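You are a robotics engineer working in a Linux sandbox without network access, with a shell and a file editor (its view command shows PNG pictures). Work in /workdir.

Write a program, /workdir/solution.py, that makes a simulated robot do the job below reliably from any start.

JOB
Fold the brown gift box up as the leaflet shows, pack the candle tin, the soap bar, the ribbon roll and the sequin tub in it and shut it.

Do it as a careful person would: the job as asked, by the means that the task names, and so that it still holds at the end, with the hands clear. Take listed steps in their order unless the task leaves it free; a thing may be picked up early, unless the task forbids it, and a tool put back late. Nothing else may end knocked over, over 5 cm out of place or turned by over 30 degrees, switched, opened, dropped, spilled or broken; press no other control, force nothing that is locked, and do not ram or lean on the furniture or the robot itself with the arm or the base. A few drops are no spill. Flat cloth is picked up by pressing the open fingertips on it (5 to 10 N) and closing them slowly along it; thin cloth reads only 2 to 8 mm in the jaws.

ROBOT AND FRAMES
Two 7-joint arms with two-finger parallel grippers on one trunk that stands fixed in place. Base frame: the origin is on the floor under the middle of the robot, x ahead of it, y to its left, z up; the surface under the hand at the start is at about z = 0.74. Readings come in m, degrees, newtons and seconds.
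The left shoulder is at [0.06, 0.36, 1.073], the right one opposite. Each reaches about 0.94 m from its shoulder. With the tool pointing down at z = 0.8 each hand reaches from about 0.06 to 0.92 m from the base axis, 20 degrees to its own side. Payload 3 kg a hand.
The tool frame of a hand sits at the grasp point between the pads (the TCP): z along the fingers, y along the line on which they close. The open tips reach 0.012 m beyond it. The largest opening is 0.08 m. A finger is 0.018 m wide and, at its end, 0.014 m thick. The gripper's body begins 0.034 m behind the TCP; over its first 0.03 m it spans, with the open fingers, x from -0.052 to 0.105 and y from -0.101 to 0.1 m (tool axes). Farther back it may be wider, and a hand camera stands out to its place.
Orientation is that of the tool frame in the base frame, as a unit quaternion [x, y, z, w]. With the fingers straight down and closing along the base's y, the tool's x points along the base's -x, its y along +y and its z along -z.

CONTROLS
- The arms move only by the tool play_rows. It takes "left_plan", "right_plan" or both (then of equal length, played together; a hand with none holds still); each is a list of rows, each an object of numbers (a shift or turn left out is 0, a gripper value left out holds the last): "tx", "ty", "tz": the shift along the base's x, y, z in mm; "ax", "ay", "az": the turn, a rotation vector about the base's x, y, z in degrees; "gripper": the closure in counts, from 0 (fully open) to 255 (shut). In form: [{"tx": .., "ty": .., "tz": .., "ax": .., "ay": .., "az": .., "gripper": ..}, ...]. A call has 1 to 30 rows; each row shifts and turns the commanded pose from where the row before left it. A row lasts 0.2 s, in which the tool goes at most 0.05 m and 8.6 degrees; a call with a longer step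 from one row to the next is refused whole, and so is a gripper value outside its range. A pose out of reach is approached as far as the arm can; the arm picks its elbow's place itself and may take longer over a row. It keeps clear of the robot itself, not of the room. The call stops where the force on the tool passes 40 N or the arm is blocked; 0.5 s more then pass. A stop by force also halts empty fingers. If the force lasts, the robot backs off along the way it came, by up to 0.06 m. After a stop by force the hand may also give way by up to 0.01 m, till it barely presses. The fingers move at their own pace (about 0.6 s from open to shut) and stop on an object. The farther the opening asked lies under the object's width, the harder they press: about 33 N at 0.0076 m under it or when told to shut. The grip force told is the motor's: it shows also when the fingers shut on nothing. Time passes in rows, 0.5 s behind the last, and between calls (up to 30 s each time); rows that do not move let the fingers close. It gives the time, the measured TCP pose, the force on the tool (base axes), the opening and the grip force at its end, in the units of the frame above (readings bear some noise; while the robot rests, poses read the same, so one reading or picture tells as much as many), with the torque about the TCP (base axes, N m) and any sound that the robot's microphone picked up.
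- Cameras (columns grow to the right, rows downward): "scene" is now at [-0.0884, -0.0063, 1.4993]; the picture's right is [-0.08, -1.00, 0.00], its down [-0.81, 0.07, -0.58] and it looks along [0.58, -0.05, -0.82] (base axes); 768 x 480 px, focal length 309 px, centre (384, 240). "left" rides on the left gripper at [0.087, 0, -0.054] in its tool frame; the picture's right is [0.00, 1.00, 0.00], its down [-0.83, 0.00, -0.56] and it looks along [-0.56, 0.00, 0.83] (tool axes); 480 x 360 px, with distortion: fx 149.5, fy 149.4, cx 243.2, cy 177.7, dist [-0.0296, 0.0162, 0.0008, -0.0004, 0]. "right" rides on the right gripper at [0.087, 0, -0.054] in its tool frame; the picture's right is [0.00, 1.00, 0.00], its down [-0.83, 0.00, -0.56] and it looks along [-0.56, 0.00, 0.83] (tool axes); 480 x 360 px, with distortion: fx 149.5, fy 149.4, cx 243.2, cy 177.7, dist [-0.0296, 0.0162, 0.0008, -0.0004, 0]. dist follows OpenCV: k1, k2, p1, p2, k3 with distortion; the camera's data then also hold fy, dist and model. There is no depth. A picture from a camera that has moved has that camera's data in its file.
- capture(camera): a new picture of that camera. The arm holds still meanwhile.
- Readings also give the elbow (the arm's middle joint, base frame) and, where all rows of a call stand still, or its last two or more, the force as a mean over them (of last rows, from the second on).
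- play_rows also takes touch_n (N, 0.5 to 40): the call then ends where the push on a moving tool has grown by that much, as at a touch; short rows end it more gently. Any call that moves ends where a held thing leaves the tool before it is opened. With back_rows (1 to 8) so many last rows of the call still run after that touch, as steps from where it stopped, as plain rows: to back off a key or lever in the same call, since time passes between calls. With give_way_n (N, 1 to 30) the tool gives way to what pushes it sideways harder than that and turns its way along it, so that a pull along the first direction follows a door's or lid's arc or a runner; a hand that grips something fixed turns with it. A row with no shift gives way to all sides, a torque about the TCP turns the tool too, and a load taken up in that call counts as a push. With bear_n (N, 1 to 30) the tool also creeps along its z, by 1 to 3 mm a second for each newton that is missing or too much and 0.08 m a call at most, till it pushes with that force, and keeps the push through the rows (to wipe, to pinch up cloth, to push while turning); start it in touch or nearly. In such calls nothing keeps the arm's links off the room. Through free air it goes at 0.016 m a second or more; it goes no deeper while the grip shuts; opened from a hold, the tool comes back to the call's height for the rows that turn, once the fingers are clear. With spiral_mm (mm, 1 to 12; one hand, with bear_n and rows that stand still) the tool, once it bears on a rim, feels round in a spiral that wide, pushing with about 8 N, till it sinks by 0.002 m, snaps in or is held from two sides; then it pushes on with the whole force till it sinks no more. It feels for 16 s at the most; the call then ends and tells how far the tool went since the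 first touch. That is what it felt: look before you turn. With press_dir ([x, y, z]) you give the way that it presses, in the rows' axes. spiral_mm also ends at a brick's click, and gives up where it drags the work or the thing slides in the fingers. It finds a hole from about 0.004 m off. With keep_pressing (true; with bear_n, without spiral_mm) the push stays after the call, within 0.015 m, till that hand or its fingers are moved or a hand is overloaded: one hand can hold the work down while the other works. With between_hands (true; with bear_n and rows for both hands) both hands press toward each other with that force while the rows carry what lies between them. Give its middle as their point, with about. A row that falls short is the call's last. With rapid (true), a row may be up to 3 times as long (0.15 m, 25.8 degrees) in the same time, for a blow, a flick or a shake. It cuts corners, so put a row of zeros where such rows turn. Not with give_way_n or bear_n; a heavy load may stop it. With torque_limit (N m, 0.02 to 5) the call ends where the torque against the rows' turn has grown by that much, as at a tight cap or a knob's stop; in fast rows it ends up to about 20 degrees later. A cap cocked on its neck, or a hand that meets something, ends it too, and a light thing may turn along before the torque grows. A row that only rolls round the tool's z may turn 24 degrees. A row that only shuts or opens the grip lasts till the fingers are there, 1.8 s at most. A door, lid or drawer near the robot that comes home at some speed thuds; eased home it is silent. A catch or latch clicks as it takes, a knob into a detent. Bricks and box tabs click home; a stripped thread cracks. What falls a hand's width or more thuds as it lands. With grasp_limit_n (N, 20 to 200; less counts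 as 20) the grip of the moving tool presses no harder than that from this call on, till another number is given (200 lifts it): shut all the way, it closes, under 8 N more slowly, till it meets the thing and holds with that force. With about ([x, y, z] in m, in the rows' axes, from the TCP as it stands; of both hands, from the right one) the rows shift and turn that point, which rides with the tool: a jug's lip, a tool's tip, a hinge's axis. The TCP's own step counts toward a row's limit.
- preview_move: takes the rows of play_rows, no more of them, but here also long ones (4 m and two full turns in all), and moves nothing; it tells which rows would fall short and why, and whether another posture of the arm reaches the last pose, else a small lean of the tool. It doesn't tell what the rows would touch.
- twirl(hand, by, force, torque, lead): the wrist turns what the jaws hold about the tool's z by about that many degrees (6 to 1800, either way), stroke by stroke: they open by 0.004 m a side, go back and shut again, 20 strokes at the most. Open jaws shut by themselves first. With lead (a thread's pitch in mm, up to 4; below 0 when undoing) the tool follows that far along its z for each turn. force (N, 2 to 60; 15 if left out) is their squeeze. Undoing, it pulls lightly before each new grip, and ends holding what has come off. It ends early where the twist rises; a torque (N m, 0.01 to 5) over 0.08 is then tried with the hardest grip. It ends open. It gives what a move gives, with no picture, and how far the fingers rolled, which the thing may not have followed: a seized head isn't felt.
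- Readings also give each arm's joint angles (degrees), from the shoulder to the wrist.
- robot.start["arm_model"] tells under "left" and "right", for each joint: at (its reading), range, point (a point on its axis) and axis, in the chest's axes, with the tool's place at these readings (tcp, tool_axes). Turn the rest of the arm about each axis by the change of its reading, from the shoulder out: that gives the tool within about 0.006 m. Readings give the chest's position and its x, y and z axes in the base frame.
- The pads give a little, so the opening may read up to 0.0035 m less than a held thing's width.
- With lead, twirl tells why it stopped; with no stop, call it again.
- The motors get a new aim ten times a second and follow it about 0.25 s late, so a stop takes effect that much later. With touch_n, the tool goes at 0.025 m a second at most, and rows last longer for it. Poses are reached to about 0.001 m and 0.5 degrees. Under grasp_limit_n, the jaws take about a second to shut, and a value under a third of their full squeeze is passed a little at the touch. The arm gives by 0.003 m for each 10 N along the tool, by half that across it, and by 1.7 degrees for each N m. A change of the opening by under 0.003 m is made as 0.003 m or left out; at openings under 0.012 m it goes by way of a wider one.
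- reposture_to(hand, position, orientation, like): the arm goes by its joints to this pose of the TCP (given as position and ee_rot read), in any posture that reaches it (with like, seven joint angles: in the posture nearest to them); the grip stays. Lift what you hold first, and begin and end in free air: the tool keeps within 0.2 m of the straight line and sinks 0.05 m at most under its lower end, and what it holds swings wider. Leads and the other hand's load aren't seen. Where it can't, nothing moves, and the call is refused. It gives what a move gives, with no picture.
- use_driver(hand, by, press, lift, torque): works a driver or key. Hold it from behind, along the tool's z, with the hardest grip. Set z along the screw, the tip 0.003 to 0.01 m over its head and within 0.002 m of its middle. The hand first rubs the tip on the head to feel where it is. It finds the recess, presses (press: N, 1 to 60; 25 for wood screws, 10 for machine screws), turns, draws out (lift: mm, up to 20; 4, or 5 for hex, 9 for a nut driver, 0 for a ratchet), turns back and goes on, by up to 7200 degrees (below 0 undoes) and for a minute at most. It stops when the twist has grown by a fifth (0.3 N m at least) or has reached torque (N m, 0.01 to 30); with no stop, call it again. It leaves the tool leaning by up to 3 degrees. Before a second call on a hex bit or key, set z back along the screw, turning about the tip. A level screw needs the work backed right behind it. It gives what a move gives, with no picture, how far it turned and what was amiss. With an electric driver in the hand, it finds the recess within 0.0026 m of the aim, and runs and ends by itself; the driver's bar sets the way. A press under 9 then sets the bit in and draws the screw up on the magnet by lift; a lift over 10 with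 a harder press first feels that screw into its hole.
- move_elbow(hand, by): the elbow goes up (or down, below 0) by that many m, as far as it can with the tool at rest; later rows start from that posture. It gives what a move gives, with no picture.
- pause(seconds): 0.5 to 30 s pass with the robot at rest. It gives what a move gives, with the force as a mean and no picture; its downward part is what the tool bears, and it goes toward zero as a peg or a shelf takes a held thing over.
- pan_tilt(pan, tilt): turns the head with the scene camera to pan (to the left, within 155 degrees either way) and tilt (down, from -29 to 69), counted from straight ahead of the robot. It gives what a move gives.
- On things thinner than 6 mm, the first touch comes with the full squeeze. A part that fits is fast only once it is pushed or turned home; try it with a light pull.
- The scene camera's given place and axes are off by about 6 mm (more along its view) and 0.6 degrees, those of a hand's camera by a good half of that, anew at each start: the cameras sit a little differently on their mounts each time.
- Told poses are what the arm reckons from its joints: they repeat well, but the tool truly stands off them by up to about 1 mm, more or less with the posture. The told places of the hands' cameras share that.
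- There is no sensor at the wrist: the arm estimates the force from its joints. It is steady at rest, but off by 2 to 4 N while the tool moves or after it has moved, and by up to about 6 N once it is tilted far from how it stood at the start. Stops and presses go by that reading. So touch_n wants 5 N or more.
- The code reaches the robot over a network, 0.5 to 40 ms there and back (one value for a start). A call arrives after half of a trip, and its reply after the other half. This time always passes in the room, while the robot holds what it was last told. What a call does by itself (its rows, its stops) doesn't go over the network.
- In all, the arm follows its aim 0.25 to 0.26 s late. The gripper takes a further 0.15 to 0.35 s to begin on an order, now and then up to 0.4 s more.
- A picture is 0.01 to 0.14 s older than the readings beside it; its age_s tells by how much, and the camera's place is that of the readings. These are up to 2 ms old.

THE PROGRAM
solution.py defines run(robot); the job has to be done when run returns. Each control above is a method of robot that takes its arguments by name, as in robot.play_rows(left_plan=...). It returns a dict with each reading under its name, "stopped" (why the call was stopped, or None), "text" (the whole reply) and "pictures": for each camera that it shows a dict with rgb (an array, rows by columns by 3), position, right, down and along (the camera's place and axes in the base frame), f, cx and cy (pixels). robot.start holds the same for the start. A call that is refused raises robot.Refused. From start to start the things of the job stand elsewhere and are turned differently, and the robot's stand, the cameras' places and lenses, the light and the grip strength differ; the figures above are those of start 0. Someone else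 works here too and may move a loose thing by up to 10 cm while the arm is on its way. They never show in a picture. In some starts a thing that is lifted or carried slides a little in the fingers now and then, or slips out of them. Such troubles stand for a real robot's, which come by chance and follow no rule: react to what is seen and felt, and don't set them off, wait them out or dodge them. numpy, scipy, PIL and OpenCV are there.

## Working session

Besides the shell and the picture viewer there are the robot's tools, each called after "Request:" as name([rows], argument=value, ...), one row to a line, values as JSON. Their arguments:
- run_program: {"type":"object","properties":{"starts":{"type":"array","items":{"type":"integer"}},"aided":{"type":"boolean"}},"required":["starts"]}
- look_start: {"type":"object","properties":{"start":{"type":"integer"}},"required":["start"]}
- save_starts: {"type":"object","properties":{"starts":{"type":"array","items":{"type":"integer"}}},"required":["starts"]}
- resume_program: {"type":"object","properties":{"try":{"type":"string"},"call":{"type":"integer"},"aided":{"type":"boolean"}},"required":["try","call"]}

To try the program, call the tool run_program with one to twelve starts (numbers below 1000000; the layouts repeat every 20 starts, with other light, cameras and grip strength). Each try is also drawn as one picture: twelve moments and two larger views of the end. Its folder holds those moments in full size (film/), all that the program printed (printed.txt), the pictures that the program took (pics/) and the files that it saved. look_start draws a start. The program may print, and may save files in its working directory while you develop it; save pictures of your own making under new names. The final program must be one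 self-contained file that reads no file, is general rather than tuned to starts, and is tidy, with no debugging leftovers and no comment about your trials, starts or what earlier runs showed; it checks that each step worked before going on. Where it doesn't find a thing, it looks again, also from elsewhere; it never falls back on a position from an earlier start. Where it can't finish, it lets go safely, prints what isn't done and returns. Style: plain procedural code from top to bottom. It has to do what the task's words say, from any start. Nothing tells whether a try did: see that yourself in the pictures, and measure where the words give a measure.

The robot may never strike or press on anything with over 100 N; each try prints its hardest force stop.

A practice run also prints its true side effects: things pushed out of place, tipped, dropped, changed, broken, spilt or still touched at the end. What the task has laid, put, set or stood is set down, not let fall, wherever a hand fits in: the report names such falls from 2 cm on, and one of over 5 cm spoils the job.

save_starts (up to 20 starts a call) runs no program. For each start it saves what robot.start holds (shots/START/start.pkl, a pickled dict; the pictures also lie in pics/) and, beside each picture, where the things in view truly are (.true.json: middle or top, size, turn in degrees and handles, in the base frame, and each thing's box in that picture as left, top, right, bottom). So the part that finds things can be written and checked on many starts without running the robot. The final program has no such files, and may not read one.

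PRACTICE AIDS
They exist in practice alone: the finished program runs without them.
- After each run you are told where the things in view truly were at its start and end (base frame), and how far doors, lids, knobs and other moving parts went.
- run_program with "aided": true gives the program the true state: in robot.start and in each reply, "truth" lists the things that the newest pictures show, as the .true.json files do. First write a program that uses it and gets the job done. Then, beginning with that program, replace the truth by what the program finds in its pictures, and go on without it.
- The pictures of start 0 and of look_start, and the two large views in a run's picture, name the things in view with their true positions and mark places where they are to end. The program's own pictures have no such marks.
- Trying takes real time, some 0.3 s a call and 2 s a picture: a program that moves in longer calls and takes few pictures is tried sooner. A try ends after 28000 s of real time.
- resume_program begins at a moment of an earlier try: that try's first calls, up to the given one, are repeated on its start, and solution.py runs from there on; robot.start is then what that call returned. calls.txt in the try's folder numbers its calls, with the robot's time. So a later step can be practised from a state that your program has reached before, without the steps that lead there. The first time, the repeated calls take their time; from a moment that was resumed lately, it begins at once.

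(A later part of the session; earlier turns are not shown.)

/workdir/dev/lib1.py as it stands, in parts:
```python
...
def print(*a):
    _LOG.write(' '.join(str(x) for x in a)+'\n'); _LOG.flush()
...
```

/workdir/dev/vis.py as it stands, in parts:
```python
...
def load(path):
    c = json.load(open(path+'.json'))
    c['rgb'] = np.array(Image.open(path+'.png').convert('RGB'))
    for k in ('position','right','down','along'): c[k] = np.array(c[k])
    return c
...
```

View /workdir/start0/pics/000_scene.png

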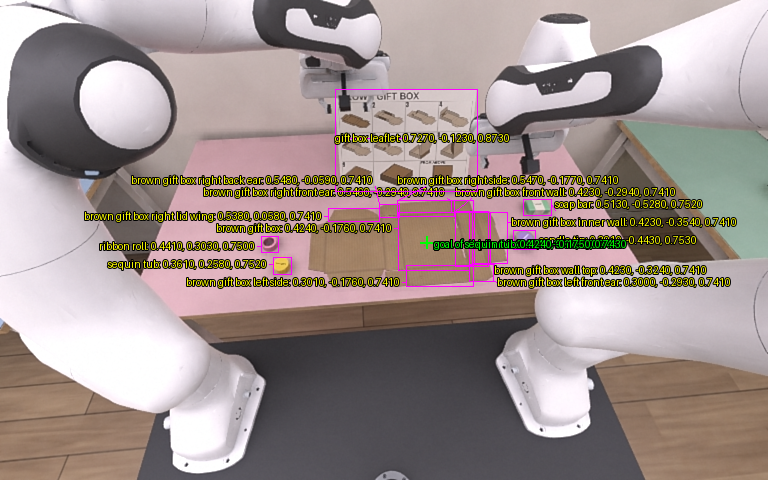

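```bash
cd /workdir; ls runs; ls pics | head -50; cat runs/036_start8/log.txt | cut -c1-260 | tail -50; cat runs/038_start8/log.txt | cut -c1-260 | tail -30
```

```text
002_start0
003_start8
004_start8
005_start8
006_start8
007_start8
008_start8
009_start16
010_start8
011_start8
012_start8
013_start14
014_start8
015_start8
016_start8
017_start8
018_start8
019_start8
020_start8
021_start8
022_start8
023_start8
024_start8
025_start8
026_start8
027_start8
028_start8
029_start8
030_start8
031_start8
032_start8
033_start8
034_start8
035_start8
036_start8
037_start8
038_start8
a.png
all.png
leaf.png
ortho.png
hold t=335.0 r [  0.7 -93.5  70.2] F[ 4.3  1.3 19.3] w=69.8 Ls=89 Rbe=91 Rfe=90 Rs=89 Rw=89 flap=99 fw=89 in=90 lid=-2 top=90 | box [-2.2 -0.   2. ] -3 0
behind t=337.4 l [  1.1 338.8  20.4] F[-2.7 -0.2  0.2] w=49.9 Ls=89 Lw=89 Rbe=91 Rfe=90 Rs=89 Rw=89 flap=99 fw=89 in=90 lid=-2 top=90 | box [-2.2 -1.   2. ] -3 0
push t=338.9 l [  0.4 311.3  71.5] F[-2.3  1.   1. ] w=49.9 Ls=89 Lw=89 Rbe=91 Rfe=90 Rs=89 Rw=89 flap=99 fw=89 in=90 top=90 | box [-2.2 -1.   2. ] -3 0
push t=340.6 l [  1.  271.2 135.8] F[-0.   3.  -0.3] w=49.9 Ls=89 Lw=89 Rbe=91 Rfe=90 Rs=89 Rw=89 flap=99 fw=89 in=90 lid=6 top=90 | box [-2.2 -1.   2. ] -3 0
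push t=342.4 l [  0.1 208.6 180.8] F[-0.4  2.8  0.8] w=49.9 Ls=89 Lw=89 Rfe=90 Rs=89 Rw=89 bw=42 flap=99 fw=90 in=90 lid=22 top=90 | box [-2.2 -1.   2. ] -3 1
upright t=344.1 l [  0.9 105.6 210.2] F[-1.4  3.   0.9] w=49.9 Ls=89 Lw=89 Rfe=90 Rs=89 Rw=89 bw=74 flap=99 fw=90 in=90 lid=21 top=90 | box [-2.2 -1.   3. ] -3 1
lay t=345.0 l [  0.7  80.7 207.8] F[-1.8  2.4  1.1] w=49.9 Ls=89 Lw=89 Rfe=90 Rs=89 Rw=89 bw=81 flap=99 fw=90 in=90 lid=21 top=90 | box [-2.2 -1.   2. ] -3 1
lay t=346.0 l [  1.   55.1 201.6] F[-1.5  1.   2. ] w=49.9 Ls=89 Lw=89 Rfe=90 Rs=89 Rw=89 bw=89 flap=99 fw=90 in=90 lid=20 top=90 | box [-2.2 -1.   2. ] -3 0
lay t=346.9 l [  0.5  31.3 191.1] F[-1.1  4.2  0.4] w=49.9 Ls=89 Lw=89 Rfe=90 Rs=89 Rw=89 bw=90 flap=99 fw=90 in=90 lid=29 top=90 | box [-2.2 -1.   3. ] -3 1
lay t=347.8 l [  0.6   9.3 177.6] F[-1.5  2.   1.4] w=49.9 Ls=89 Lw=89 Rfe=90 Rs=89 Rw=89 bw=90 flap=99 fw=90 in=90 lid=39 top=90 | box [-2.2 -1.   3. ] -3 1
lay t=348.8 l [  0.5 -10.2 159.5] F[-1.3  2.8  1.8] w=49.9 Ls=89 Lw=89 Rfe=90 Rs=89 Rw=89 bw=90 flap=99 fw=90 in=90 lid=50 top=90 | box [-2.2 -1.   2. ] -3 0
lay t=349.7 l [  1.1 -26.3 140. ] F[-0.2  0.5  1.9] w=49.9 Ls=89 Lw=89 Rfe=90 Rs=89 Rw=89 bw=90 flap=99 fw=90 in=90 lid=60 top=90 | box [-2.2 -1.   2. ] -3 0
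lay t=350.6 l [  0.7 -33.6 128.6] F[-1.3  1.   1.4] w=49.9 Ls=89 Lw=89 Rfe=90 Rs=89 Rw=89 bw=90 flap=99 fw=90 in=90 lid=65 top=90 | box [-2.2 -1.   2. ] -3 0
helper off t=352.5 l [  1.  -33.2 128.8] F[-1.5  1.7  0.7] w=49.9 Ls=89 Lw=89 Rfe=90 Rs=89 Rw=89 bw=90 flap=99 fw=90 in=90 lid=65 top=90 | box [-2.2 -1.   2. ] -3 0 CLR 36 8.19 8.19
lay 70 t=353.5 l [  0.7 -39.  117.4] F[-1.1  2.1  0.8] w=49.9 Ls=89 Lw=89 Rbe=91 Rfe=90 Rs=89 Rw=89 bw=90 flap=99 fw=90 in=90 lid=70 top=90 | box [-2.1 -2.   1. ] -3 0
lay 74 t=354.5 l [  0.1 -43.1 107.7] F[0.3 1.8 0.6] w=49.9 Ls=89 Lw=89 Rw=89 flap=99 fw=90 in=90 lid=73 top=90 | box [-3.1 -4.1  1. ] -3 0 CLR 30 8.19 8.19
lay 78 t=355.5 l [  0.7 -45.9  97.1] F[-0.9  0.6  1.4] w=49.9 Ls=89 Lw=89 Rw=89 flap=99 fw=90 in=90 lid=78 top=90 | box [-3.  -5.1  1. ] -3 0 CLR 22 8.19 8.19
lay 82 t=356.4 l [  0.8 -48.2  87.3] F[-1.   0.1  1.3] w=49.9 Ls=89 Lw=89 Rw=89 flap=99 fw=90 in=90 lid=82 top=90 | box [-3.  -5.1  1. ] -3 0 CLR 16 8.19 8.19
lay 86 t=357.3 l [  1.2 -49.5  77.5] F[-1.7  0.8  0.4] w=49.9 Ls=89 Lw=89 Rw=89 flap=99 fw=90 in=90 lid=86 top=90 | box [-3.  -5.1  1. ] -3 0 CLR 15 8.19 8.19
lay 90 t=358.3 l [  0.8 -49.6  66.7] F[-0.8  1.   0.8] w=49.9 Ls=89 Lw=89 Rw=89 flap=99 fw=90 in=90 lid=90 top=90 | box [-3.  -5.1  1. ] -3 0 CLR 15 8.20 8.19
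lay 92 t=359.0 l [  1.1 -49.7  62.3] F[-2.5  1.8  3.7] w=49.9 Ls=89 Lw=89 Rw=89 flap=99 fw=90 in=90 lid=92 top=90 | box [-3.  -5.1  1. ] -3 0 CLR 15 8.20 8.19
dwell t=363.6 l [  1.1 -49.7  62.3] F[-2.1  1.4  3.2] w=49.9 Ls=90 Lw=89 Rw=89 flap=99 fw=90 in=90 lid=92 top=90 | box [-3.  -5.1  1. ] -3 0 CLR 15 8.20 8.19
up 88 t=364.5 l [  1.  -49.5  72.6] F[-1.8  1.  -3.6] w=49.9 Ls=90 Lw=89 Rw=89 flap=99 fw=90 in=90 lid=88 top=90 | box [-3.  -5.1  1. ] -3 0 CLR 15 8.20 8.19
up 85 t=365.2 l [  0.9 -49.4  79.8] F[-1.6  1.5 -1.5] w=49.9 Ls=90 Lw=89 Rw=89 flap=99 fw=90 in=90 lid=86 top=90 | box [-3.  -5.1  1. ] -3 0 CLR 15 8.19 8.19
up 80 t=366.1 l [  1.2 -47.   92.4] F[-2.4 -0.4 -0.5] w=49.9 Ls=90 Lw=89 Rw=89 flap=99 fw=90 in=90 lid=83 top=90 | box [-3.  -5.1  1. ] -3 0 CLR 16 8.19 8.19
up 70 t=367.5 l [  1.  -39.3 116.9] F[0.9 1.  0.1] w=49.9 Ls=90 Lw=89 Rw=89 flap=99 fw=90 in=90 lid=75 top=90 | box [-3.  -5.1  1. ] -3 0 CLR 23 8.19 8.19
up 50 t=369.4 l [  0.6 -11.2 159.8] F[-0.6  0.3 -0.7] w=49.9 Ls=90 Lw=89 Rw=89 flap=99 fw=90 in=90 lid=59 top=90 | box [-3.  -5.1  1. ] -3 0
end t=369.4 Ls=90 Lw=89 Rw=89 bw=82 flap=99 fw=90 in=90 lid=59 top=90 | box [-3.  -5.1  1. ] -3 0
lay t=510.2 l [ -0.8  -8.6 163.1] F[-2.2  0.1 14.4] w=0.0 Lbe=87 Ls=89 Lw=89 Rbe=91 Rs=89 Rw=89 flap=112 fw=90 in=90 lid=99 top=90 | box [-1.1 -0.5  1. ] -2 0
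lay t=511.1 l [ -0.6 -24.6 150.4] F[-2.  -3.3 29.9] w=0.0 Lbe=123 Ls=89 Lw=92 Rbe=124 Rs=89 Rw=92 flap=113 fw=90 in=90 lid=103 top=90 | box [-1.1 -0.5  1. ] -2 0
straddle t=514.0 l [ -1.6  -8.7 123.5] F[-2.3  0.8  0.9] w=0.0 Lbe=87 Ls=89 Lw=89 Rbe=91 Rs=89 Rw=89 bw=4 fw=90 in=90 lid=45 top=90 | box [-1.1 -0.5  1. ] -2 0 CLR 32 8.10 8.23
straddle t=516.6 l [-1.2 86.5 70.3] F[-1.4  2.2 -1. ] w=80.0 Lbe=87 Ls=89 Lw=89 Rbe=91 Rs=89 Rw=89 bw=4 fw=90 in=90 lid=42 top=90 | box [-1.1 -0.5  1. ] -2 0 CLR 38 8.10 8.23
straddle t=517.6 l [-1.6 83.7 62.3] F[ 0.5 -0.2 -1.7] w=80.0 Lbe=87 Ls=89 Lw=89 Rbe=91 Rs=89 Rw=89 fw=90 in=90 lid=31 top=90 | box [-1.1 -0.5  1. ] -2 0
straddle t=518.6 l [-1.  72.  67.8] F[-1.   2.5 -1. ] w=80.0 Lbe=87 Ls=89 Lw=89 Rbe=91 Rs=89 Rw=89 fw=90 in=90 lid=31 top=90 | box [-1.1 -0.5  2. ] -2 0
helper off t=521.2 l [-1.3 71.9 67.5] F[-0.7  1.5  0.3] w=80.0 Lbe=87 Lfe=90 Ls=89 Rbe=91 Rs=89 fw=90 in=90 lid=31 top=90 | box [-1.1 -0.5  1. ] -2 0
ready t=522.2 l [-1.2 67.  64.8] F[-0.7  0.9  0.2] w=80.0 Lbe=87 Lfe=90 Ls=89 Rbe=91 Rs=89 fw=90 in=90 lid=31 top=90 | box [-1.1 -0.5  1. ] -2 0
tuck t=523.6 r [   2.  -119.3   85.5] F[0.6 0.4 0.2] w=69.8 Lbe=87 Lfe=90 Ls=89 Rbe=91 Rs=89 fw=90 in=90 lid=31 top=90 | box [-1.1 -0.5  1. ] -2 0
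tuck t=524.7 r [   1.8 -106.1   76.4] F[ 2.4  0.8 -2.6] w=69.8 Lbe=87 Lfe=90 Ls=89 Rbe=91 Rs=89 fw=90 in=90 lid=31 top=90 | box [-1.1 -0.5  1. ] -2 0
tuck t=525.8 r [  1.9 -93.8  73.3] F[ 1.1 -0.4 -1.8] w=69.8 Lbe=87 Lfe=90 Ls=89 Rbe=91 Rs=89 fw=90 in=90 lid=31 top=90 | box [-1.1 -0.5  1. ] -2 0
lay 74 t=526.6 l [-0.9 66.1 64.8] F[-1.5  0.   1.9] w=80.0 Lbe=87 Lfe=90 Ls=89 Rbe=91 Rs=89 fw=90 in=90 lid=31 top=90 | box [-1.1 -0.5  1. ] -2 0
lay 76 t=527.3 l [-1.  65.1 63.7] F[-0.7  1.2  0. ] w=80.0 Lbe=87 Lfe=90 Ls=89 Rbe=91 Rs=89 fw=90 in=90 lid=31 top=90 | box [-1.1 -0.5  1. ] -2 0
lay 78 t=528.0 l [-1.2 63.9 63.1] F[-1.9  2.7 -1.8] w=80.0 Lbe=87 Lfe=90 Ls=89 Rbe=91 Rs=89 fw=90 in=90 lid=31 top=90 | box [-1.1 -0.5  1. ] -2 0
tucked t=529.4 r [   1.9 -116.8   75.7] F[ 1.1  2.6 -3.2] w=69.8 Lbe=87 Lfe=90 Ls=89 Rbe=91 Rs=89 fw=90 in=90 lid=31 top=90 | box [-1.1 -0.5  1. ] -2 0
lay 82 t=530.1 l [-0.9 61.9 61.2] F[-1.5  0.2  1.8] w=80.0 Lbe=87 Lfe=90 Ls=89 Rbe=91 Rs=89 fw=90 in=90 lid=31 top=90 | box [-1.1 -0.5  1. ] -2 0
lay 86 t=530.9 l [-0.5 60.  59.2] F[-0.9  1.2  2. ] w=80.0 Lbe=87 Lfe=90 Ls=89 Rbe=91 Rs=89 fw=90 in=90 lid=31 top=90 | box [-1.1 -0.5  1. ] -2 0
lay 90 t=531.7 l [-1.  57.6 57.2] F[-0.9  1.2  0.7] w=80.0 Lbe=87 Lfe=90 Ls=89 Rbe=91 Rs=89 fw=90 in=90 lid=31 top=90 | box [-1.1 -0.5  1. ] -2 0
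lay 92 t=532.5 l [-0.7 57.6 56.2] F[ 0.2 -0.2  1.4] w=80.0 Lbe=87 Lfe=90 Ls=89 Rbe=91 Rs=89 fw=90 in=90 lid=31 top=90 | box [-1.1 -0.5  1. ] -2 0
lay 94 t=533.2 l [-0.5 56.9 54.6] F[-0.8  0.6 -0.9] w=80.0 Lbe=87 Lfe=90 Ls=89 Rbe=91 Rs=89 fw=90 in=90 lid=31 top=90 | box [-1.1 -0.5  1. ] -2 0
dwell t=536.7 l [-0.8 56.6 54.5] F[-0.6  0.5 -0.6] w=80.0 Lbe=87 Lfe=90 Ls=89 Rbe=91 Rs=89 fw=90 in=90 lid=31 top=90 | box [-1.1 -0.5  1. ] -2 0
up 88 t=537.7 l [-1.1 64.2 57.8] F[-0.3 -0.5 -0.8] w=80.0 Lbe=87 Lfe=90 Ls=89 Rbe=91 Rs=89 fw=90 in=90 lid=31 top=90 | box [-1.1 -0.5  1. ] -2 0
up 80 t=538.6 l [-0.7 67.7 61.3] F[-4.2  1.3 -0.7] w=80.0 Lbe=87 Lfe=90 Ls=89 Rbe=91 Rs=89 fw=90 in=90 lid=31 top=90 | box [-1.1 -0.5  1. ] -2 0
wait t=551.0 Lbe=87 Lfe=90 Ls=89 Rbe=91 Rs=89 Rw=89 fw=90 in=90 lid=31 top=90 | box [-1.1 -0.5  1. ] -2 0
{'top': 89.6, 'fw': 89.5, 'in': 89.6, 'Lfe': 89.6, 'Rs': 89.2, 'Rbe': 90.9, 'Lbe': 87.1, 'Ls': 89.2, 'bw': 1.2, 'lid': 30.7, 'Rw': 89.4}
wait t=561.6 Lbe=87 Lfe=90 Ls=89 Rbe=91 Rs=89 Rw=89 fw=90 in=90 lid=31 top=90 | box [-1.1 -0.5  1. ] -2 0
{'top': 89.6, 'fw': 89.5, 'in': 89.6, 'Lfe': 89.6, 'Rs': 89.2, 'Rbe': 90.9, 'Lbe': 87.1, 'Ls': 89.2, 'bw': 1.2, 'lid': 30.7, 'Rw': 89.4}
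wait t=572.1 Lbe=87 Lfe=90 Ls=89 Rbe=91 Rs=89 Rw=89 fw=90 in=90 lid=31 top=90 | box [-1.1 -0.5  1. ] -2 0
{'top': 89.6, 'fw': 89.5, 'in': 89.6, 'Lfe': 89.6, 'Rs': 89.2, 'Rbe': 90.9, 'Lbe': 87.1, 'Ls': 89.2, 'bw': 1.2, 'lid': 30.7, 'Rw': 89.4}
end t=572.1 Lbe=87 Lfe=90 Ls=89 Rbe=91 Rs=89 Rw=89 fw=90 in=90 lid=31 top=90 | box [-1.1 -0.5  1. ] -2 0
```

View /workdir/pics/leaf.png

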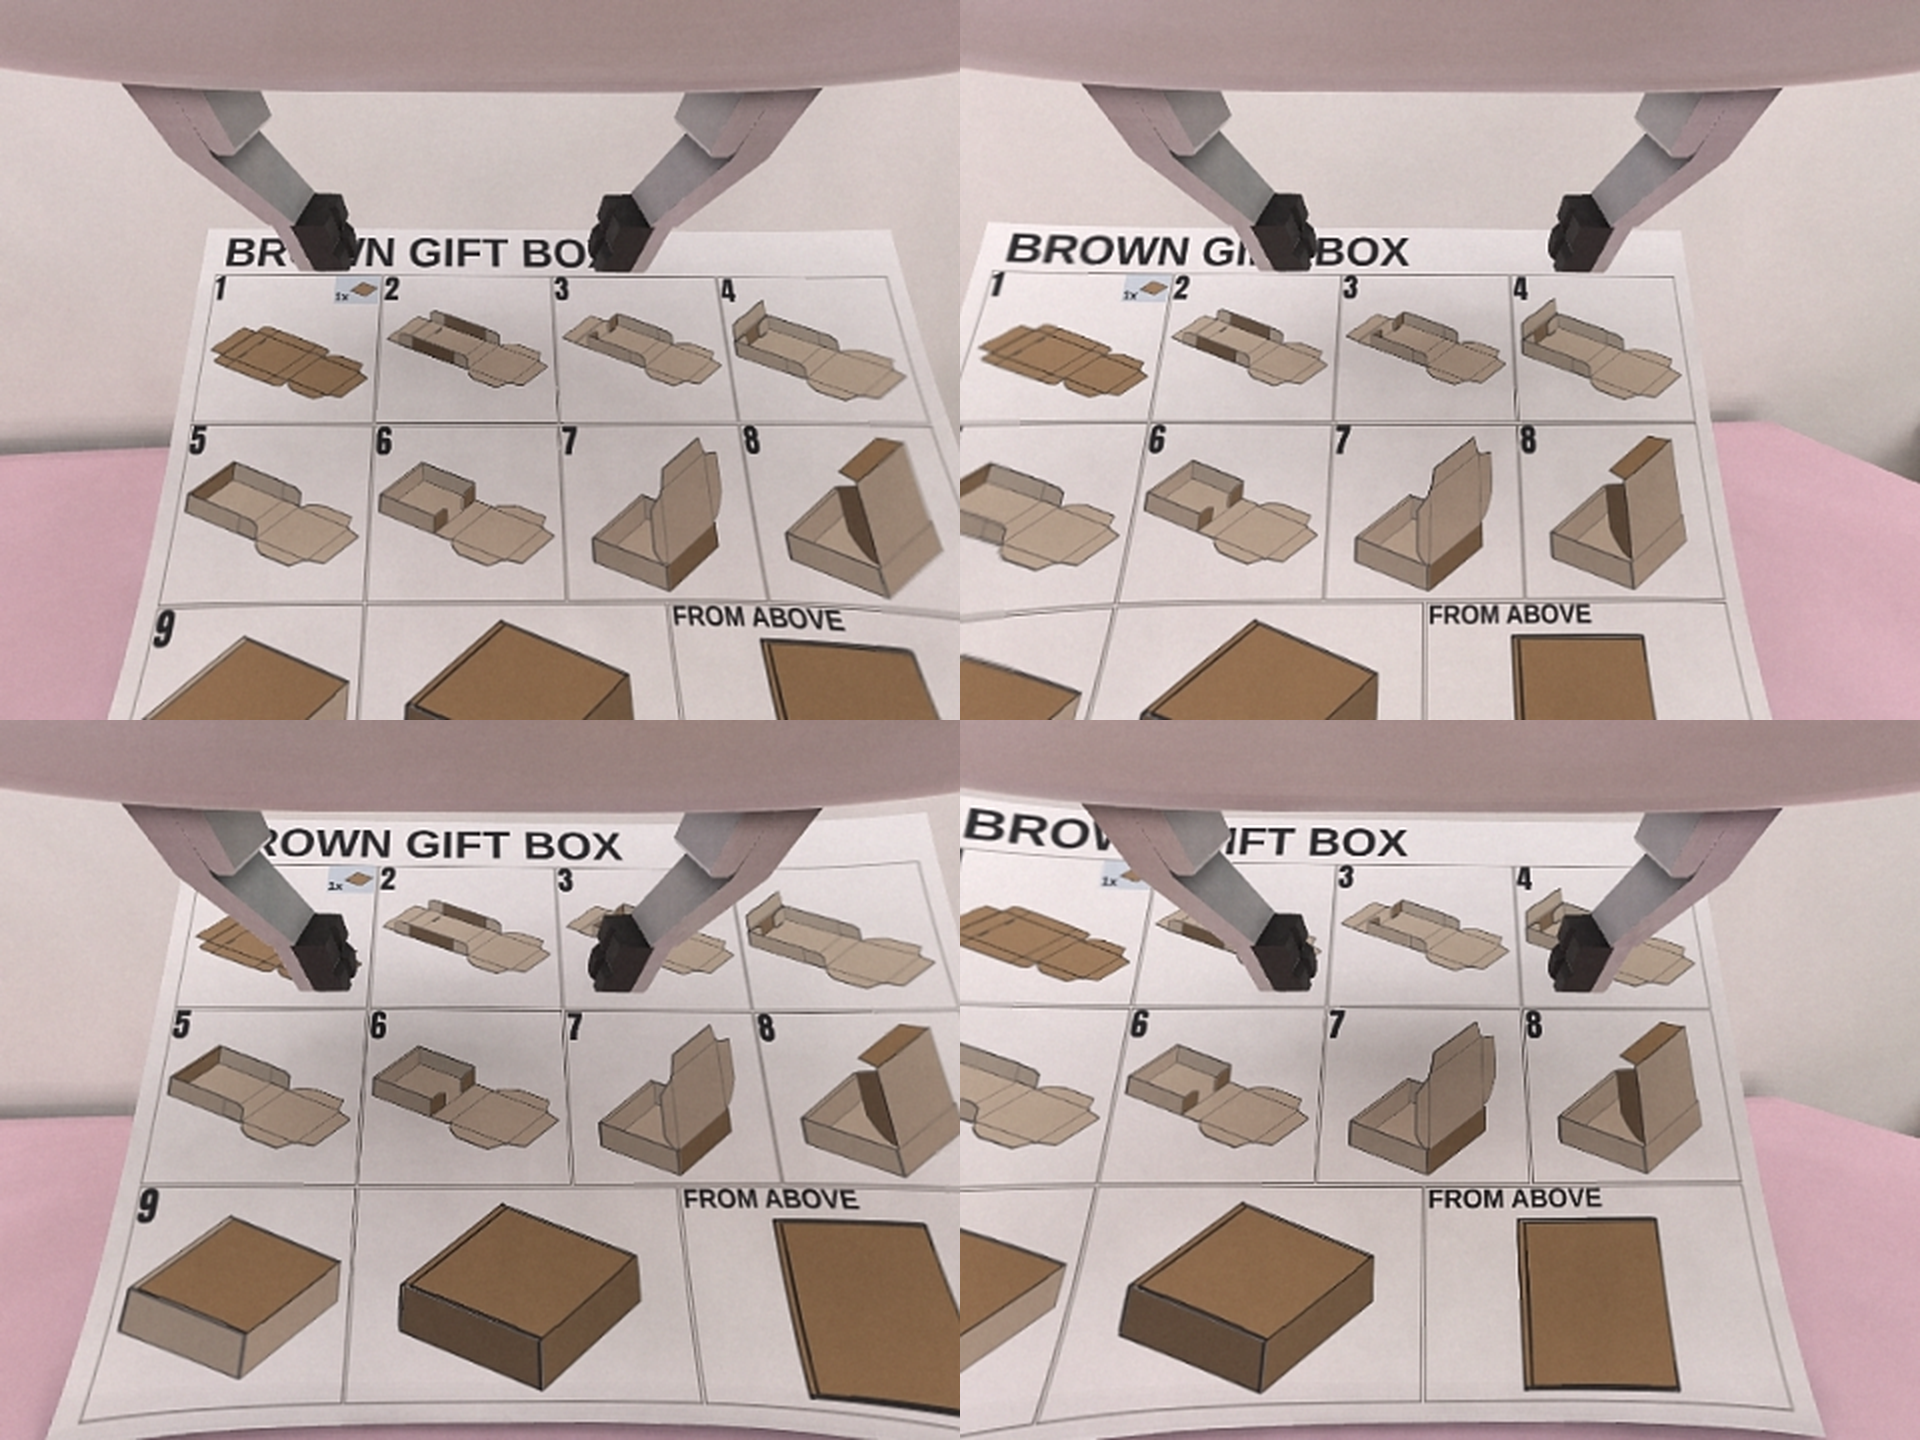

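```bash
cd /workdir; python3 -c "
import json
for t in json.load(open('shots/8/pics/000_scene.true.json'))['things']: print(t)
"; ls runs/036_start8 runs/036_start8/film runs/036_start8/pics; tail -30 runs/036_start8/printed.txt
```

```text
{'name': 'brown gift box', 'centre': [0.542, -0.087, 0.741], 'size': [0.193, 0.183, 0.003], 'yaw': -1.0, 'tilt': 0, 'foot_top_z': [0.74, 0.743], 'box': [368, 228, 425, 274]}
{'name': 'candle tin', 'centre': [0.615, -0.406, 0.753], 'size': [0.054, 0.054, 0.026], 'yaw': -20.0, 'tilt': 0, 'foot_top_z': [0.74, 0.766], 'box': [471, 220, 488, 235]}
{'name': 'brown gift box inside', 'top': [0.542, -0.085, 0.743], 'size': [0.166, 0.146], 'yaw': -1.0}
{'name': 'soap bar', 'centre': [0.544, -0.508, 0.752], 'size': [0.07, 0.044, 0.024], 'yaw': -123.0, 'tilt': 0, 'foot_top_z': [0.74, 0.764], 'box': [501, 232, 525, 250]}
{'name': 'ribbon roll', 'centre': [0.587, 0.372, 0.75], 'size': [0.044, 0.044, 0.02], 'yaw': 12.0, 'tilt': 0, 'foot_top_z': [0.74, 0.76], 'box': [256, 238, 270, 252]}
{'name': 'sequin tub', 'centre': [0.688, 0.34, 0.752], 'size': [0.044, 0.044, 0.025], 'yaw': -95.0, 'tilt': 0, 'foot_top_z': [0.74, 0.765], 'box': [270, 217, 284, 230]}
{'name': 'brown gift box lid flap', 'centre': [0.548, 0.253, 0.741], 'handles': [[0.548, 0.268, 0.741]], 'moves': 'turns', 'axis': [1.0, -0.02, 0.0], 'pivot': [0.548, 0.231, 0.741], 'now': 0.0, 'shut_open': [90.0, 0.0], 'box': [286, 234, 306, 274]}
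{'name': 'brown gift box lid', 'centre': [0.546, 0.144, 0.741], 'moves': 'turns', 'axis': [1.0, -0.02, 0.0], 'pivot': [0.545, 0.058, 0.741], 'now': 0.0, 'shut_open': [90.0, 0.0], 'box': [299, 231, 354, 276]}
{'name': 'brown gift box inner wall', 'centre': [0.54, -0.264, 0.741], 'handles': [[0.539, -0.283, 0.741]], 'moves': 'turns', 'axis': [-1.0, 0.02, 0.0], 'pivot': [0.54, -0.238, 0.741], 'now': -0.0, 'shut_open': [90.0, 0.0], 'box': [433, 228, 458, 269]}
{'name': 'brown gift box left lid wing', 'centre': [0.433, 0.15, 0.741], 'handles': [[0.417, 0.162, 0.741]], 'moves': 'turns', 'axis': [0.02, 1.0, 0.0], 'pivot': [0.454, 0.146, 0.741], 'now': 0.0, 'shut_open': [90.0, 0.0], 'box': [301, 273, 351, 287]}
{'name': 'brown gift box wall top', 'centre': [0.54, -0.235, 0.741], 'moves': 'turns', 'axis': [-1.0, 0.02, 0.0], 'pivot': [0.54, -0.231, 0.741], 'now': -0.0, 'shut_open': [90.0, 0.0], 'box': [432, 228, 443, 269]}
{'name': 'brown gift box front wall', 'centre': [0.541, -0.205, 0.741], 'moves': 'turns', 'axis': [-1.0, 0.02, 0.0], 'pivot': [0.541, -0.178, 0.741], 'now': -0.0, 'shut_open': [90.0, 0.0], 'box': [417, 227, 441, 271]}
{'name': 'brown gift box right lid wing', 'centre': [0.659, 0.146, 0.741], 'handles': [[0.675, 0.158, 0.741]], 'moves': 'turns', 'axis': [-0.02, -1.0, 0.0], 'pivot': [0.638, 0.143, 0.741], 'now': 0.0, 'shut_open': [90.0, 0.0], 'box': [308, 223, 352, 233]}
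{'name': 'brown gift box back wall', 'centre': [0.544, 0.031, 0.741], 'moves': 'turns', 'axis': [1.0, -0.02, 0.0], 'pivot': [0.544, 0.005, 0.741], 'now': -0.0, 'shut_open': [90.0, 0.0], 'box': [352, 230, 369, 274]}
{'name': 'brown gift box left front ear', 'centre': [0.418, -0.202, 0.741], 'handles': [[0.428, -0.225, 0.741]], 'moves': 'turns', 'axis': [-1.0, 0.02, 0.0], 'pivot': [0.417, -0.173, 0.741], 'now': -0.0, 'shut_open': [90.0, 0.0], 'box': [424, 271, 444, 284]}
{'name': 'brown gift box right front ear', 'centre': [0.664, -0.206, 0.741], 'handles': [[0.659, -0.229, 0.741]], 'moves': 'turns', 'axis': [-1.0, 0.02, 0.0], 'pivot': [0.665, -0.177, 0.741], 'now': -0.0, 'shut_open': [90.0, 0.0], 'box': [415, 218, 432, 228]}
runs/036_start8:
calls.txt
film
film.png
log.txt
pics
printed.txt
rec.pkl
solution.py

runs/036_start8/film:
00_331s.png
01_332s.png
02_332s.png
03_335s.png
04_335s.png
05_353s.png
06_353s.png
07_354s.png
08_354s.png
09_369s.png
10_369s.png
11_369s.png

runs/036_start8/pics:
256_scene.json
256_scene.png
259_scene.json
259_scene.png
273_right.json
273_right.png
274_scene.json
274_scene.png
276_right.json
276_right.png
277_left.json
277_left.png
278_scene.json
278_scene.png
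291_left.json
291_left.png
292_right.json
292_right.png
293_scene.json
293_scene.png
```

```bash
cd /workdir; sed -n '/^def lid_point/,$p' runs/036_start8/solution.py | cut -c1-220; sed -n '/^def lid_point/,$p' runs/035_start8/solution.py | cut -c1-220; head -20 runs/036_start8/log.txt | cut -c1-200; sed -n '/^def main/,$p' runs/037_start8/solution.py | cut -c1-220; head -30 runs/037_start8/log.txt | cut -c1-220; grep -n . runs/037_start8/calls.txt | sed -n '215,250p' | cut -c1-100
```

```text
def lid_point(x, wall, lid, along, inward):
    angles = np.array([wall, wall + lid, wall + lid + 90])
    lengths = np.array([53, along, inward])
    return np.array([x, 91.4 + lengths @ cos(angles), CARD / 2 + lengths @ sin(angles)])


def raise_back_wall(robot, hand):
    def pinch(wall, gap):
        return at(lid_point(92, wall, 0, 120, 22), Y, gap, leaning(Y, 22 - wall))

    move(robot, hand, over_to(hand, pinch(0, 24))); rep('at wing', hand)
    move(robot, hand, [pinch(0, 0)], grasp_limit_n=20); rep('pinched', hand)
    move(robot, hand, [pinch(a, 0) for a in range(5, 56, 5)] + [pinch(55, 0)] * 10, speed=100); rep('raise', hand)
    move(robot, hand, [pinch(a, 0) for a in (45, 35, 25)]); rep('back', hand)
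    move(robot, hand, [pinch(25, 24)], grasp_limit_n=200); rep('open', hand)
    move(robot, hand, [shifted(pinch(25, 24), 70 * Z)]); rep('off', hand)


def shut_lid(robot, hand, helper):
    def push(wall):
        return at(lid_point(0, wall, 0, 172, -CARD / 2), Y, 50, leaning(Y, 25), ahead=-9, depth=np.interp(wall, (10, 60), (10, 22)))

    def lay(lid, wall=90):
        return at(lid_point(0, wall, lid, 150, -CARD / 2), Y, 50, leaning(Y, np.interp(lid, (30, 80), (25, 0))), ahead=-9)

    hold(robot, helper, at((0, -90, 56), -Y, 70, leaning(-Y, 45), ahead=9), sink=7, height=80); snap(robot, 'scene')
    move(robot, hand, over_to(hand, shifted(push(6), 15 * state['frame'][1] @ Y), 160)); rep('behind', hand)
    for a in (20, 40, 60):
        move(robot, hand, [push(a - 14), push(a - 7), push(a)], speed=100); rep('push', hand)
    move(robot, hand, [lay(0, a) for a in (70, 80, 90)], speed=100); rep('upright', hand)
    for a in (10, 20, 30, 40, 50, 60, 65):
        move(robot, hand, [lay(a - 5), lay(a)], speed=100); rep('lay', hand)
    move(robot, helper, [at((0, -90, 58), -Y, 70, leaning(-Y, 45), ahead=9), at((0, -115, 62), -Y, 70, leaning(-Y, 45), ahead=9)], speed=30); rep('helper off', hand)
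    snap(robot, helper, 'scene')
    for a in (70, 74, 78, 82, 86, 90, 92):
        move(robot, hand, [lay(a)], speed=40); rep(f'lay {a}', hand)
        if a == 70: snap(robot, helper, hand, 'scene')
    move(robot, hand, [lay(92)] * 20); rep('dwell', hand)
    for a in (88, 85, 80, 70, 50):
        move(robot, hand, [lay(a)], speed=40); rep(f'up {a}', hand)

def main(robot):
    begin(robot); snap(robot, 'scene'); frame_from_truth()
    A, B = 'left', 'right'
    shut_lid(robot, A, B)
    snap(robot, 'left', 'right', 'scene'); rep('end')

def run(robot):
    try: main(robot)
    except Trouble as e:
        log('TROUBLE', e); snap(robot, 'left', 'right', 'scene'); rep('trouble', 'left'); rep('trouble', 'right')
RESUME = {'aim': {'left': ([602.8393700183402, 158.229044938731, 916.4352850130022], [[0.04157349149750512, 0.999133073092352, 0.0021787743664266387], [0.9977637959401232, -0.041630544712181326, 0.05229058479423937], [0.
def lid_point(x, wall, lid, along, inward):
    angles = np.array([wall, wall + lid, wall + lid + 90])
    lengths = np.array([53, along, inward])
    return np.array([x, 91.4 + lengths @ cos(angles), CARD / 2 + lengths @ sin(angles)])


def raise_back_wall(robot, hand):
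    def pinch(wall, gap):
        return at(lid_point(92, wall, 0, 120, 22), Y, gap, leaning(Y, 22 - wall))

    move(robot, hand, over_to(hand, pinch(0, 24))); rep('at wing', hand)
    move(robot, hand, [pinch(0, 0)], grasp_limit_n=20); rep('pinched', hand)
    move(robot, hand, [pinch(a, 0) for a in range(5, 56, 5)] + [pinch(55, 0)] * 10, speed=100); rep('raise', hand)
    move(robot, hand, [pinch(a, 0) for a in (45, 35, 25)]); rep('back', hand)
    move(robot, hand, [pinch(25, 24)], grasp_limit_n=200); rep('open', hand)
    move(robot, hand, [shifted(pinch(25, 24), 70 * Z)]); rep('off', hand)


def shut_lid(robot, hand, helper):
    def push(wall):
        return at(lid_point(0, wall, 0, 172, -CARD / 2), Y, 50, leaning(Y, 25), ahead=-9, depth=np.interp(wall, (10, 60), (10, 22)))

    def lay(lid, wall=90):
        return at(lid_point(0, wall, lid, 150, -CARD / 2), Y, 50, leaning(Y, np.interp(lid, (30, 80), (25, 0))), ahead=-9)

    move(robot, hand, over_to(hand, shifted(push(6), 15 * state['frame'][1] @ Y), 160)); rep('behind', hand)
    for a in (20, 40, 60):
        move(robot, hand, [push(a - 14), push(a - 7), push(a)], speed=100); rep('push', hand)
    move(robot, hand, [lay(0, a) for a in (70, 80, 90)], speed=100); rep('upright', hand)
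    for a in (10, 20, 30):
        move(robot, hand, [lay(a - 5), lay(a)], speed=100); rep('lay', hand)
    move(robot, helper, [raised(state['aim'][helper], 85), at((0, -190, 80), -Y, 0, leaning(-Y, 30))]); rep('helper off', hand)
    snap(robot, helper, 'scene')
    for a in (35, 40, 45, 50, 60, 70, 74, 78, 82, 86, 90, 92):
        move(robot, hand, [lay(a)], speed=40); rep(f'lay {a}', hand)
        if a == 70: snap(robot, helper, hand, 'scene')
    move(robot, hand, [lay(92)] * 20); rep('dwell', hand)
    for a in (88, 85, 80, 70, 50):
        move(robot, hand, [lay(a)], speed=40); rep(f'up {a}', hand)

def main(robot):
    begin(robot); snap(robot, 'scene'); frame_from_truth()
    A, B = 'left', 'right'
    shut_lid(robot, A, B)
    snap(robot, 'left', 'right', 'scene'); rep('end')

def run(robot):
    try: main(robot)
    except Trouble as e:
        log('TROUBLE', e); snap(robot, 'left', 'right', 'scene'); rep('trouble', 'left'); rep('trouble', 'right')
RESUME = {'aim': {'left': ([602.8393700183402, 158.229044938731, 916.4352850130022], [[0.04157349149750512, 0.999133073092352, 0.0021787743664266387], [0.9977637959401232, -0.041630544712181326, 0.05229058479423937], [0.
hold t=335.0 r [  0.7 -93.5  70.2] F[ 4.3  1.3 19.3] w=69.8 Ls=89 Rbe=91 Rfe=90 Rs=89 Rw=89 flap=99 fw=89 in=90 lid=-2 top=90 | box [-2.2 -0.   2. ] -3 0
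behind t=337.4 l [  1.1 338.8  20.4] F[-2.7 -0.2  0.2] w=49.9 Ls=89 Lw=89 Rbe=91 Rfe=90 Rs=89 Rw=89 flap=99 fw=89 in=90 lid=-2 top=90 | box [-2.2 -1.   2. ] -3 0
push t=338.9 l [  0.4 311.3  71.5] F[-2.3  1.   1. ] w=49.9 Ls=89 Lw=89 Rbe=91 Rfe=90 Rs=89 Rw=89 flap=99 fw=89 in=90 top=90 | box [-2.2 -1.   2. ] -3 0
push t=340.6 l [  1.  271.2 135.8] F[-0.   3.  -0.3] w=49.9 Ls=89 Lw=89 Rbe=91 Rfe=90 Rs=89 Rw=89 flap=99 fw=89 in=90 lid=6 top=90 | box [-2.2 -1.   2. ] -3 0
push t=342.4 l [  0.1 208.6 180.8] F[-0.4  2.8  0.8] w=49.9 Ls=89 Lw=89 Rfe=90 Rs=89 Rw=89 bw=42 flap=99 fw=90 in=90 lid=22 top=90 | box [-2.2 -1.   2. ] -3 1
upright t=344.1 l [  0.9 105.6 210.2] F[-1.4  3.   0.9] w=49.9 Ls=89 Lw=89 Rfe=90 Rs=89 Rw=89 bw=74 flap=99 fw=90 in=90 lid=21 top=90 | box [-2.2 -1.   3. ] -3 1
lay t=345.0 l [  0.7  80.7 207.8] F[-1.8  2.4  1.1] w=49.9 Ls=89 Lw=89 Rfe=90 Rs=89 Rw=89 bw=81 flap=99 fw=90 in=90 lid=21 top=90 | box [-2.2 -1.   2. ] -3 1
lay t=346.0 l [  1.   55.1 201.6] F[-1.5  1.   2. ] w=49.9 Ls=89 Lw=89 Rfe=90 Rs=89 Rw=89 bw=89 flap=99 fw=90 in=90 lid=20 top=90 | box [-2.2 -1.   2. ] -3 0
lay t=346.9 l [  0.5  31.3 191.1] F[-1.1  4.2  0.4] w=49.9 Ls=89 Lw=89 Rfe=90 Rs=89 Rw=89 bw=90 flap=99 fw=90 in=90 lid=29 top=90 | box [-2.2 -1.   3. ] -3 1
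lay t=347.8 l [  0.6   9.3 177.6] F[-1.5  2.   1.4] w=49.9 Ls=89 Lw=89 Rfe=90 Rs=89 Rw=89 bw=90 flap=99 fw=90 in=90 lid=39 top=90 | box [-2.2 -1.   3. ] -3 1
lay t=348.8 l [  0.5 -10.2 159.5] F[-1.3  2.8  1.8] w=49.9 Ls=89 Lw=89 Rfe=90 Rs=89 Rw=89 bw=90 flap=99 fw=90 in=90 lid=50 top=90 | box [-2.2 -1.   2. ] -3 0
lay t=349.7 l [  1.1 -26.3 140. ] F[-0.2  0.5  1.9] w=49.9 Ls=89 Lw=89 Rfe=90 Rs=89 Rw=89 bw=90 flap=99 fw=90 in=90 lid=60 top=90 | box [-2.2 -1.   2. ] -3 0
lay t=350.6 l [  0.7 -33.6 128.6] F[-1.3  1.   1.4] w=49.9 Ls=89 Lw=89 Rfe=90 Rs=89 Rw=89 bw=90 flap=99 fw=90 in=90 lid=65 top=90 | box [-2.2 -1.   2. ] -3 0
helper off t=352.5 l [  1.  -33.2 128.8] F[-1.5  1.7  0.7] w=49.9 Ls=89 Lw=89 Rfe=90 Rs=89 Rw=89 bw=90 flap=99 fw=90 in=90 lid=65 top=90 | box [-2.2 -1.   2. ] -3 0 CLR 36 8.19 8.19
lay 70 t=353.5 l [  0.7 -39.  117.4] F[-1.1  2.1  0.8] w=49.9 Ls=89 Lw=89 Rbe=91 Rfe=90 Rs=89 Rw=89 bw=90 flap=99 fw=90 in=90 lid=70 top=90 | box [-2.1 -2.   1. ] -3 0
lay 74 t=354.5 l [  0.1 -43.1 107.7] F[0.3 1.8 0.6] w=49.9 Ls=89 Lw=89 Rw=89 flap=99 fw=90 in=90 lid=73 top=90 | box [-3.1 -4.1  1. ] -3 0 CLR 30 8.19 8.19
lay 78 t=355.5 l [  0.7 -45.9  97.1] F[-0.9  0.6  1.4] w=49.9 Ls=89 Lw=89 Rw=89 flap=99 fw=90 in=90 lid=78 top=90 | box [-3.  -5.1  1. ] -3 0 CLR 22 8.19 8.19
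lay 82 t=356.4 l [  0.8 -48.2  87.3] F[-1.   0.1  1.3] w=49.9 Ls=89 Lw=89 Rw=89 flap=99 fw=90 in=90 lid=82 top=90 | box [-3.  -5.1  1. ] -3 0 CLR 16 8.19 8.19
lay 86 t=357.3 l [  1.2 -49.5  77.5] F[-1.7  0.8  0.4] w=49.9 Ls=89 Lw=89 Rw=89 flap=99 fw=90 in=90 lid=86 top=90 | box [-3.  -5.1  1. ] -3 0 CLR 15 8.19 8.19
lay 90 t=358.3 l [  0.8 -49.6  66.7] F[-0.8  1.   0.8] w=49.9 Ls=89 Lw=89 Rw=89 flap=99 fw=90 in=90 lid=90 top=90 | box [-3.  -5.1  1. ] -3 0 CLR 15 8.20 8.19
def main(robot):
    begin(robot); snap(robot, 'left'); frame_from_truth()
    A, B = 'left', 'right'
    H = np.array([56, 317.2, 1.4])
    def inside(a):
        p = H + 36*(Y*cos(a)+Z*sin(a)) + 1.4*(-Y*sin(a)+Z*cos(a))
        return at(p, -X, 0, -Z, FINGER, Y, 9)
    def outside(a):
        p = H + 36*(Y*cos(a)+Z*sin(a)) - 1.4*(-Y*sin(a)+Z*cos(a))
        return at(p, -X, 0, -Z, -FINGER, Y, 9)
    def back(a, dwell):
        move(robot, A, over_to(A, inside(120), 70))
        move(robot, A, [inside(b) for b in np.linspace(110, a, 5)]); rep(f'pushed {a}')
        if dwell: robot.pause(seconds=dwell)
        move(robot, A, [inside(b) for b in np.linspace(a, 120, 6)]); rep(f'   after {a} {dwell}')
    def fore(a, dwell):
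        move(robot, A, over_to(A, at(H+50*Y+8*Z, -X, 0, -Z, -FINGER, Y, 9), 70))
        move(robot, A, [at(H+30*Y+15*Z, -X, 0, -Z, -FINGER, Y, 9)]+[outside(b) for b in np.linspace(90, a, 5)], speed=60); rep(f'bent {a}')
        if dwell: robot.pause(seconds=dwell)
        move(robot, A, [outside(b) for b in np.linspace(a, 90, 4)]+[at(H+45*Y+30*Z, -X, 0, -Z, -FINGER, Y, 9)], speed=60); rep(f'   after {a} {dwell}')
    for a, d in ((80,0),(80,5),(60,0),(60,5),(30,0),(30,5),(3,0),(3,20)): back(a, d)
    for a, d in ((92,0),(92,3),(92,30),(120,0),(120,3),(120,30)): fore(a, d)

def run(robot):
    try: main(robot)
    except Trouble as e:
        log('TROUBLE', e); snap(robot, 'left', 'right', 'scene'); rep('trouble', 'left'); rep('trouble', 'right')
RESUME = {'aim': {'left': ([581.0014274072093, 262.77204823293675, 827.7904698933961], [[-0.9993144290508801, 0.036612981394116194, -0.005491947209117429], [0.03702258622400158, 0.9882583668342424, -0.14823875502513634],
pushed 80 t=315.0 Lbe=87 Ls=89 Lw=89 Rbe=91 Rs=89 Rw=89 flap=80 in=90 | box [-0.3  0.   1. ] -2 0 CLR 19 8.10 8.17
   after 80 0 t=316.8 Lbe=87 Ls=89 Lw=89 Rbe=91 Rs=89 Rw=89 flap=80 in=90 | box [-0.3  0.   2. ] -2 0 CLR 19 8.10 8.17
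pushed 80 t=319.4 Lbe=87 Ls=89 Lw=89 Rbe=91 Rs=89 Rw=89 flap=80 in=90 | box [-0.3  0.   2. ] -2 0 CLR 19 8.10 8.17
   after 80 5 t=326.7 Lbe=87 Ls=89 Lw=89 Rbe=91 Rs=89 Rw=89 flap=80 in=90 | box [-0.3  0.   2. ] -2 0 CLR 19 8.10 8.17
pushed 60 t=329.4 Lbe=87 Ls=89 Lw=89 Rbe=91 Rs=89 Rw=89 flap=61 in=90 | box [-0.3  0.   2. ] -2 0 CLR 19 8.10 8.17
   after 60 0 t=331.1 Lbe=87 Ls=89 Lw=89 Rbe=91 Rs=89 Rw=89 flap=79 in=90 | box [-0.3  0.   2. ] -2 0 CLR 19 8.10 8.17
pushed 60 t=333.8 Lbe=87 Ls=89 Lw=89 Rbe=91 Rs=89 Rw=89 flap=61 in=90 | box [-0.3  0.   2. ] -2 0 CLR 19 8.10 8.17
   after 60 5 t=341.0 Lbe=87 Ls=89 Lw=89 Rbe=91 Rs=89 Rw=89 flap=79 in=90 | box [-0.3  0.   2. ] -2 0 CLR 19 8.10 8.17
pushed 30 t=343.7 Lbe=87 Ls=89 Lw=89 Rbe=91 Rs=89 Rw=89 flap=31 in=90 | box [-0.3  0.   1. ] -2 0 CLR 19 8.10 8.17
   after 30 0 t=345.4 Lbe=87 Ls=89 Lw=89 Rbe=91 Rs=89 Rw=89 flap=62 in=90 | box [-0.3  0.   2. ] -2 0 CLR 19 8.10 8.17
pushed 30 t=348.1 Lbe=87 Ls=89 Lw=89 Rbe=91 Rs=89 Rw=89 flap=31 in=90 | box [-0.3  0.   2. ] -2 0 CLR 19 8.10 8.17
   after 30 5 t=355.3 Lbe=87 Ls=89 Lw=89 Rbe=91 Rs=89 Rw=89 flap=56 in=90 | box [-0.3  0.   2. ] -2 0 CLR 19 8.10 8.17
pushed 3 t=358.0 Lbe=87 Ls=89 Lw=89 Rbe=91 Rs=89 Rw=89 flap=3 in=90 | box [-0.3  0.   1. ] -2 0 CLR 19 8.10 8.17
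   after 3 0 t=359.7 Lbe=87 Ls=89 Lw=89 Rbe=91 Rs=89 Rw=89 flap=34 in=90 | box [-0.3  0.   2. ] -2 0 CLR 19 8.10 8.17
pushed 3 t=362.4 Lbe=87 Ls=89 Lw=89 Rbe=91 Rs=89 Rw=89 flap=3 in=90 | box [-0.3  0.   2. ] -2 0 CLR 19 8.10 8.17
   after 3 20 t=384.6 Lbe=87 Ls=89 Lw=89 Rbe=91 Rs=89 Rw=89 flap=28 in=90 | box [-0.3  0.   2. ] -2 0 CLR 19 8.10 8.17
bent 92 t=388.7 Lbe=87 Ls=89 Lw=89 Rbe=91 Rs=89 Rw=89 flap=91 in=90 | box [-0.3  0.   2. ] -2 0 CLR 22 8.18 8.1
   after 92 0 t=390.8 Lbe=87 Ls=89 Lw=89 Rbe=91 Rs=89 Rw=89 flap=47 in=90 | box [-0.3  0.   2. ] -2 0 CLR 27 8.10 8.18
bent 92 t=394.5 Lbe=87 Ls=89 Lw=89 Rbe=91 Rs=89 Rw=89 flap=90 in=90 | box [-0.3  0.   2. ] -2 0 CLR 27 8.10 8.18
   after 92 3 t=400.2 Lbe=87 Ls=89 Lw=89 Rbe=91 Rs=89 Rw=89 flap=47 in=90 | box [-0.3  0.   2. ] -2 0 CLR 27 8.10 8.18
bent 92 t=403.8 Lbe=87 Ls=89 Lw=89 Rbe=91 Rs=89 Rw=89 flap=91 in=90 | box [-0.3  0.   2. ] -2 0 CLR 27 8.10 8.18
   after 92 30 t=436.5 Lbe=87 Ls=89 Lw=89 Rbe=91 Rs=89 Rw=89 flap=47 in=90 | box [-0.3  0.   2. ] -2 0 CLR 27 8.10 8.18
bent 120 t=440.1 Lbe=87 Ls=89 Lw=89 Rbe=91 Rs=89 Rw=89 flap=118 in=90 | box [-0.3  0.   2. ] -2 0 CLR 21 8.10 8.18
   after 120 0 t=442.3 Lbe=87 Ls=89 Lw=89 Rbe=91 Rs=89 Rw=89 flap=48 in=90 | box [-0.3  0.   2. ] -2 0 CLR 21 8.10 8.18
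bent 120 t=446.0 Lbe=87 Ls=89 Lw=89 Rbe=91 Rs=89 Rw=89 flap=118 in=90 | box [-0.3  0.   2. ] -2 0 CLR 21 8.10 8.18
   after 120 3 t=451.6 Lbe=87 Ls=89 Lw=89 Rbe=91 Rs=89 Rw=89 flap=49 in=90 | box [-0.3  0.   2. ] -2 0 CLR 21 8.10 8.18
bent 120 t=455.3 Lbe=87 Ls=89 Lw=89 Rbe=91 Rs=89 Rw=89 flap=118 in=90 | box [-0.3  0.   2. ] -2 0 CLR 20 8.10 8.18
   after 120 30 t=487.9 Lbe=87 Ls=89 Lw=89 Rbe=91 Rs=89 Rw=89 flap=49 in=90 | box [-0.3  0.   2. ] -2 0 CLR 21 8.10 8.18
215:215 355.3 s play_rows
216:216 356.4 s play_rows
217:217 358.0 s play_rows
218:218 359.7 s play_rows
219:219 360.9 s play_rows
220:220 362.4 s play_rows
221:221 382.9 s pause
222:222 384.6 s play_rows
223:223 386.4 s play_rows
224:224 388.7 s play_rows
225:225 390.8 s play_rows
226:226 392.2 s play_rows
227:227 394.5 s play_rows
228:228 398.0 s pause
229:229 400.2 s play_rows
230:230 401.5 s play_rows
231:231 403.8 s play_rows
232:232 434.4 s pause
233:233 436.5 s play_rows
234:234 437.8 s play_rows
235:235 440.1 s play_rows
236:236 442.3 s play_rows
237:237 443.6 s play_rows
238:238 446.0 s play_rows
239:239 449.5 s pause
240:240 451.6 s play_rows
241:241 452.9 s play_rows
242:242 455.3 s play_rows
243:243 485.8 s pause
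244:244 487.9 s play_rows
```

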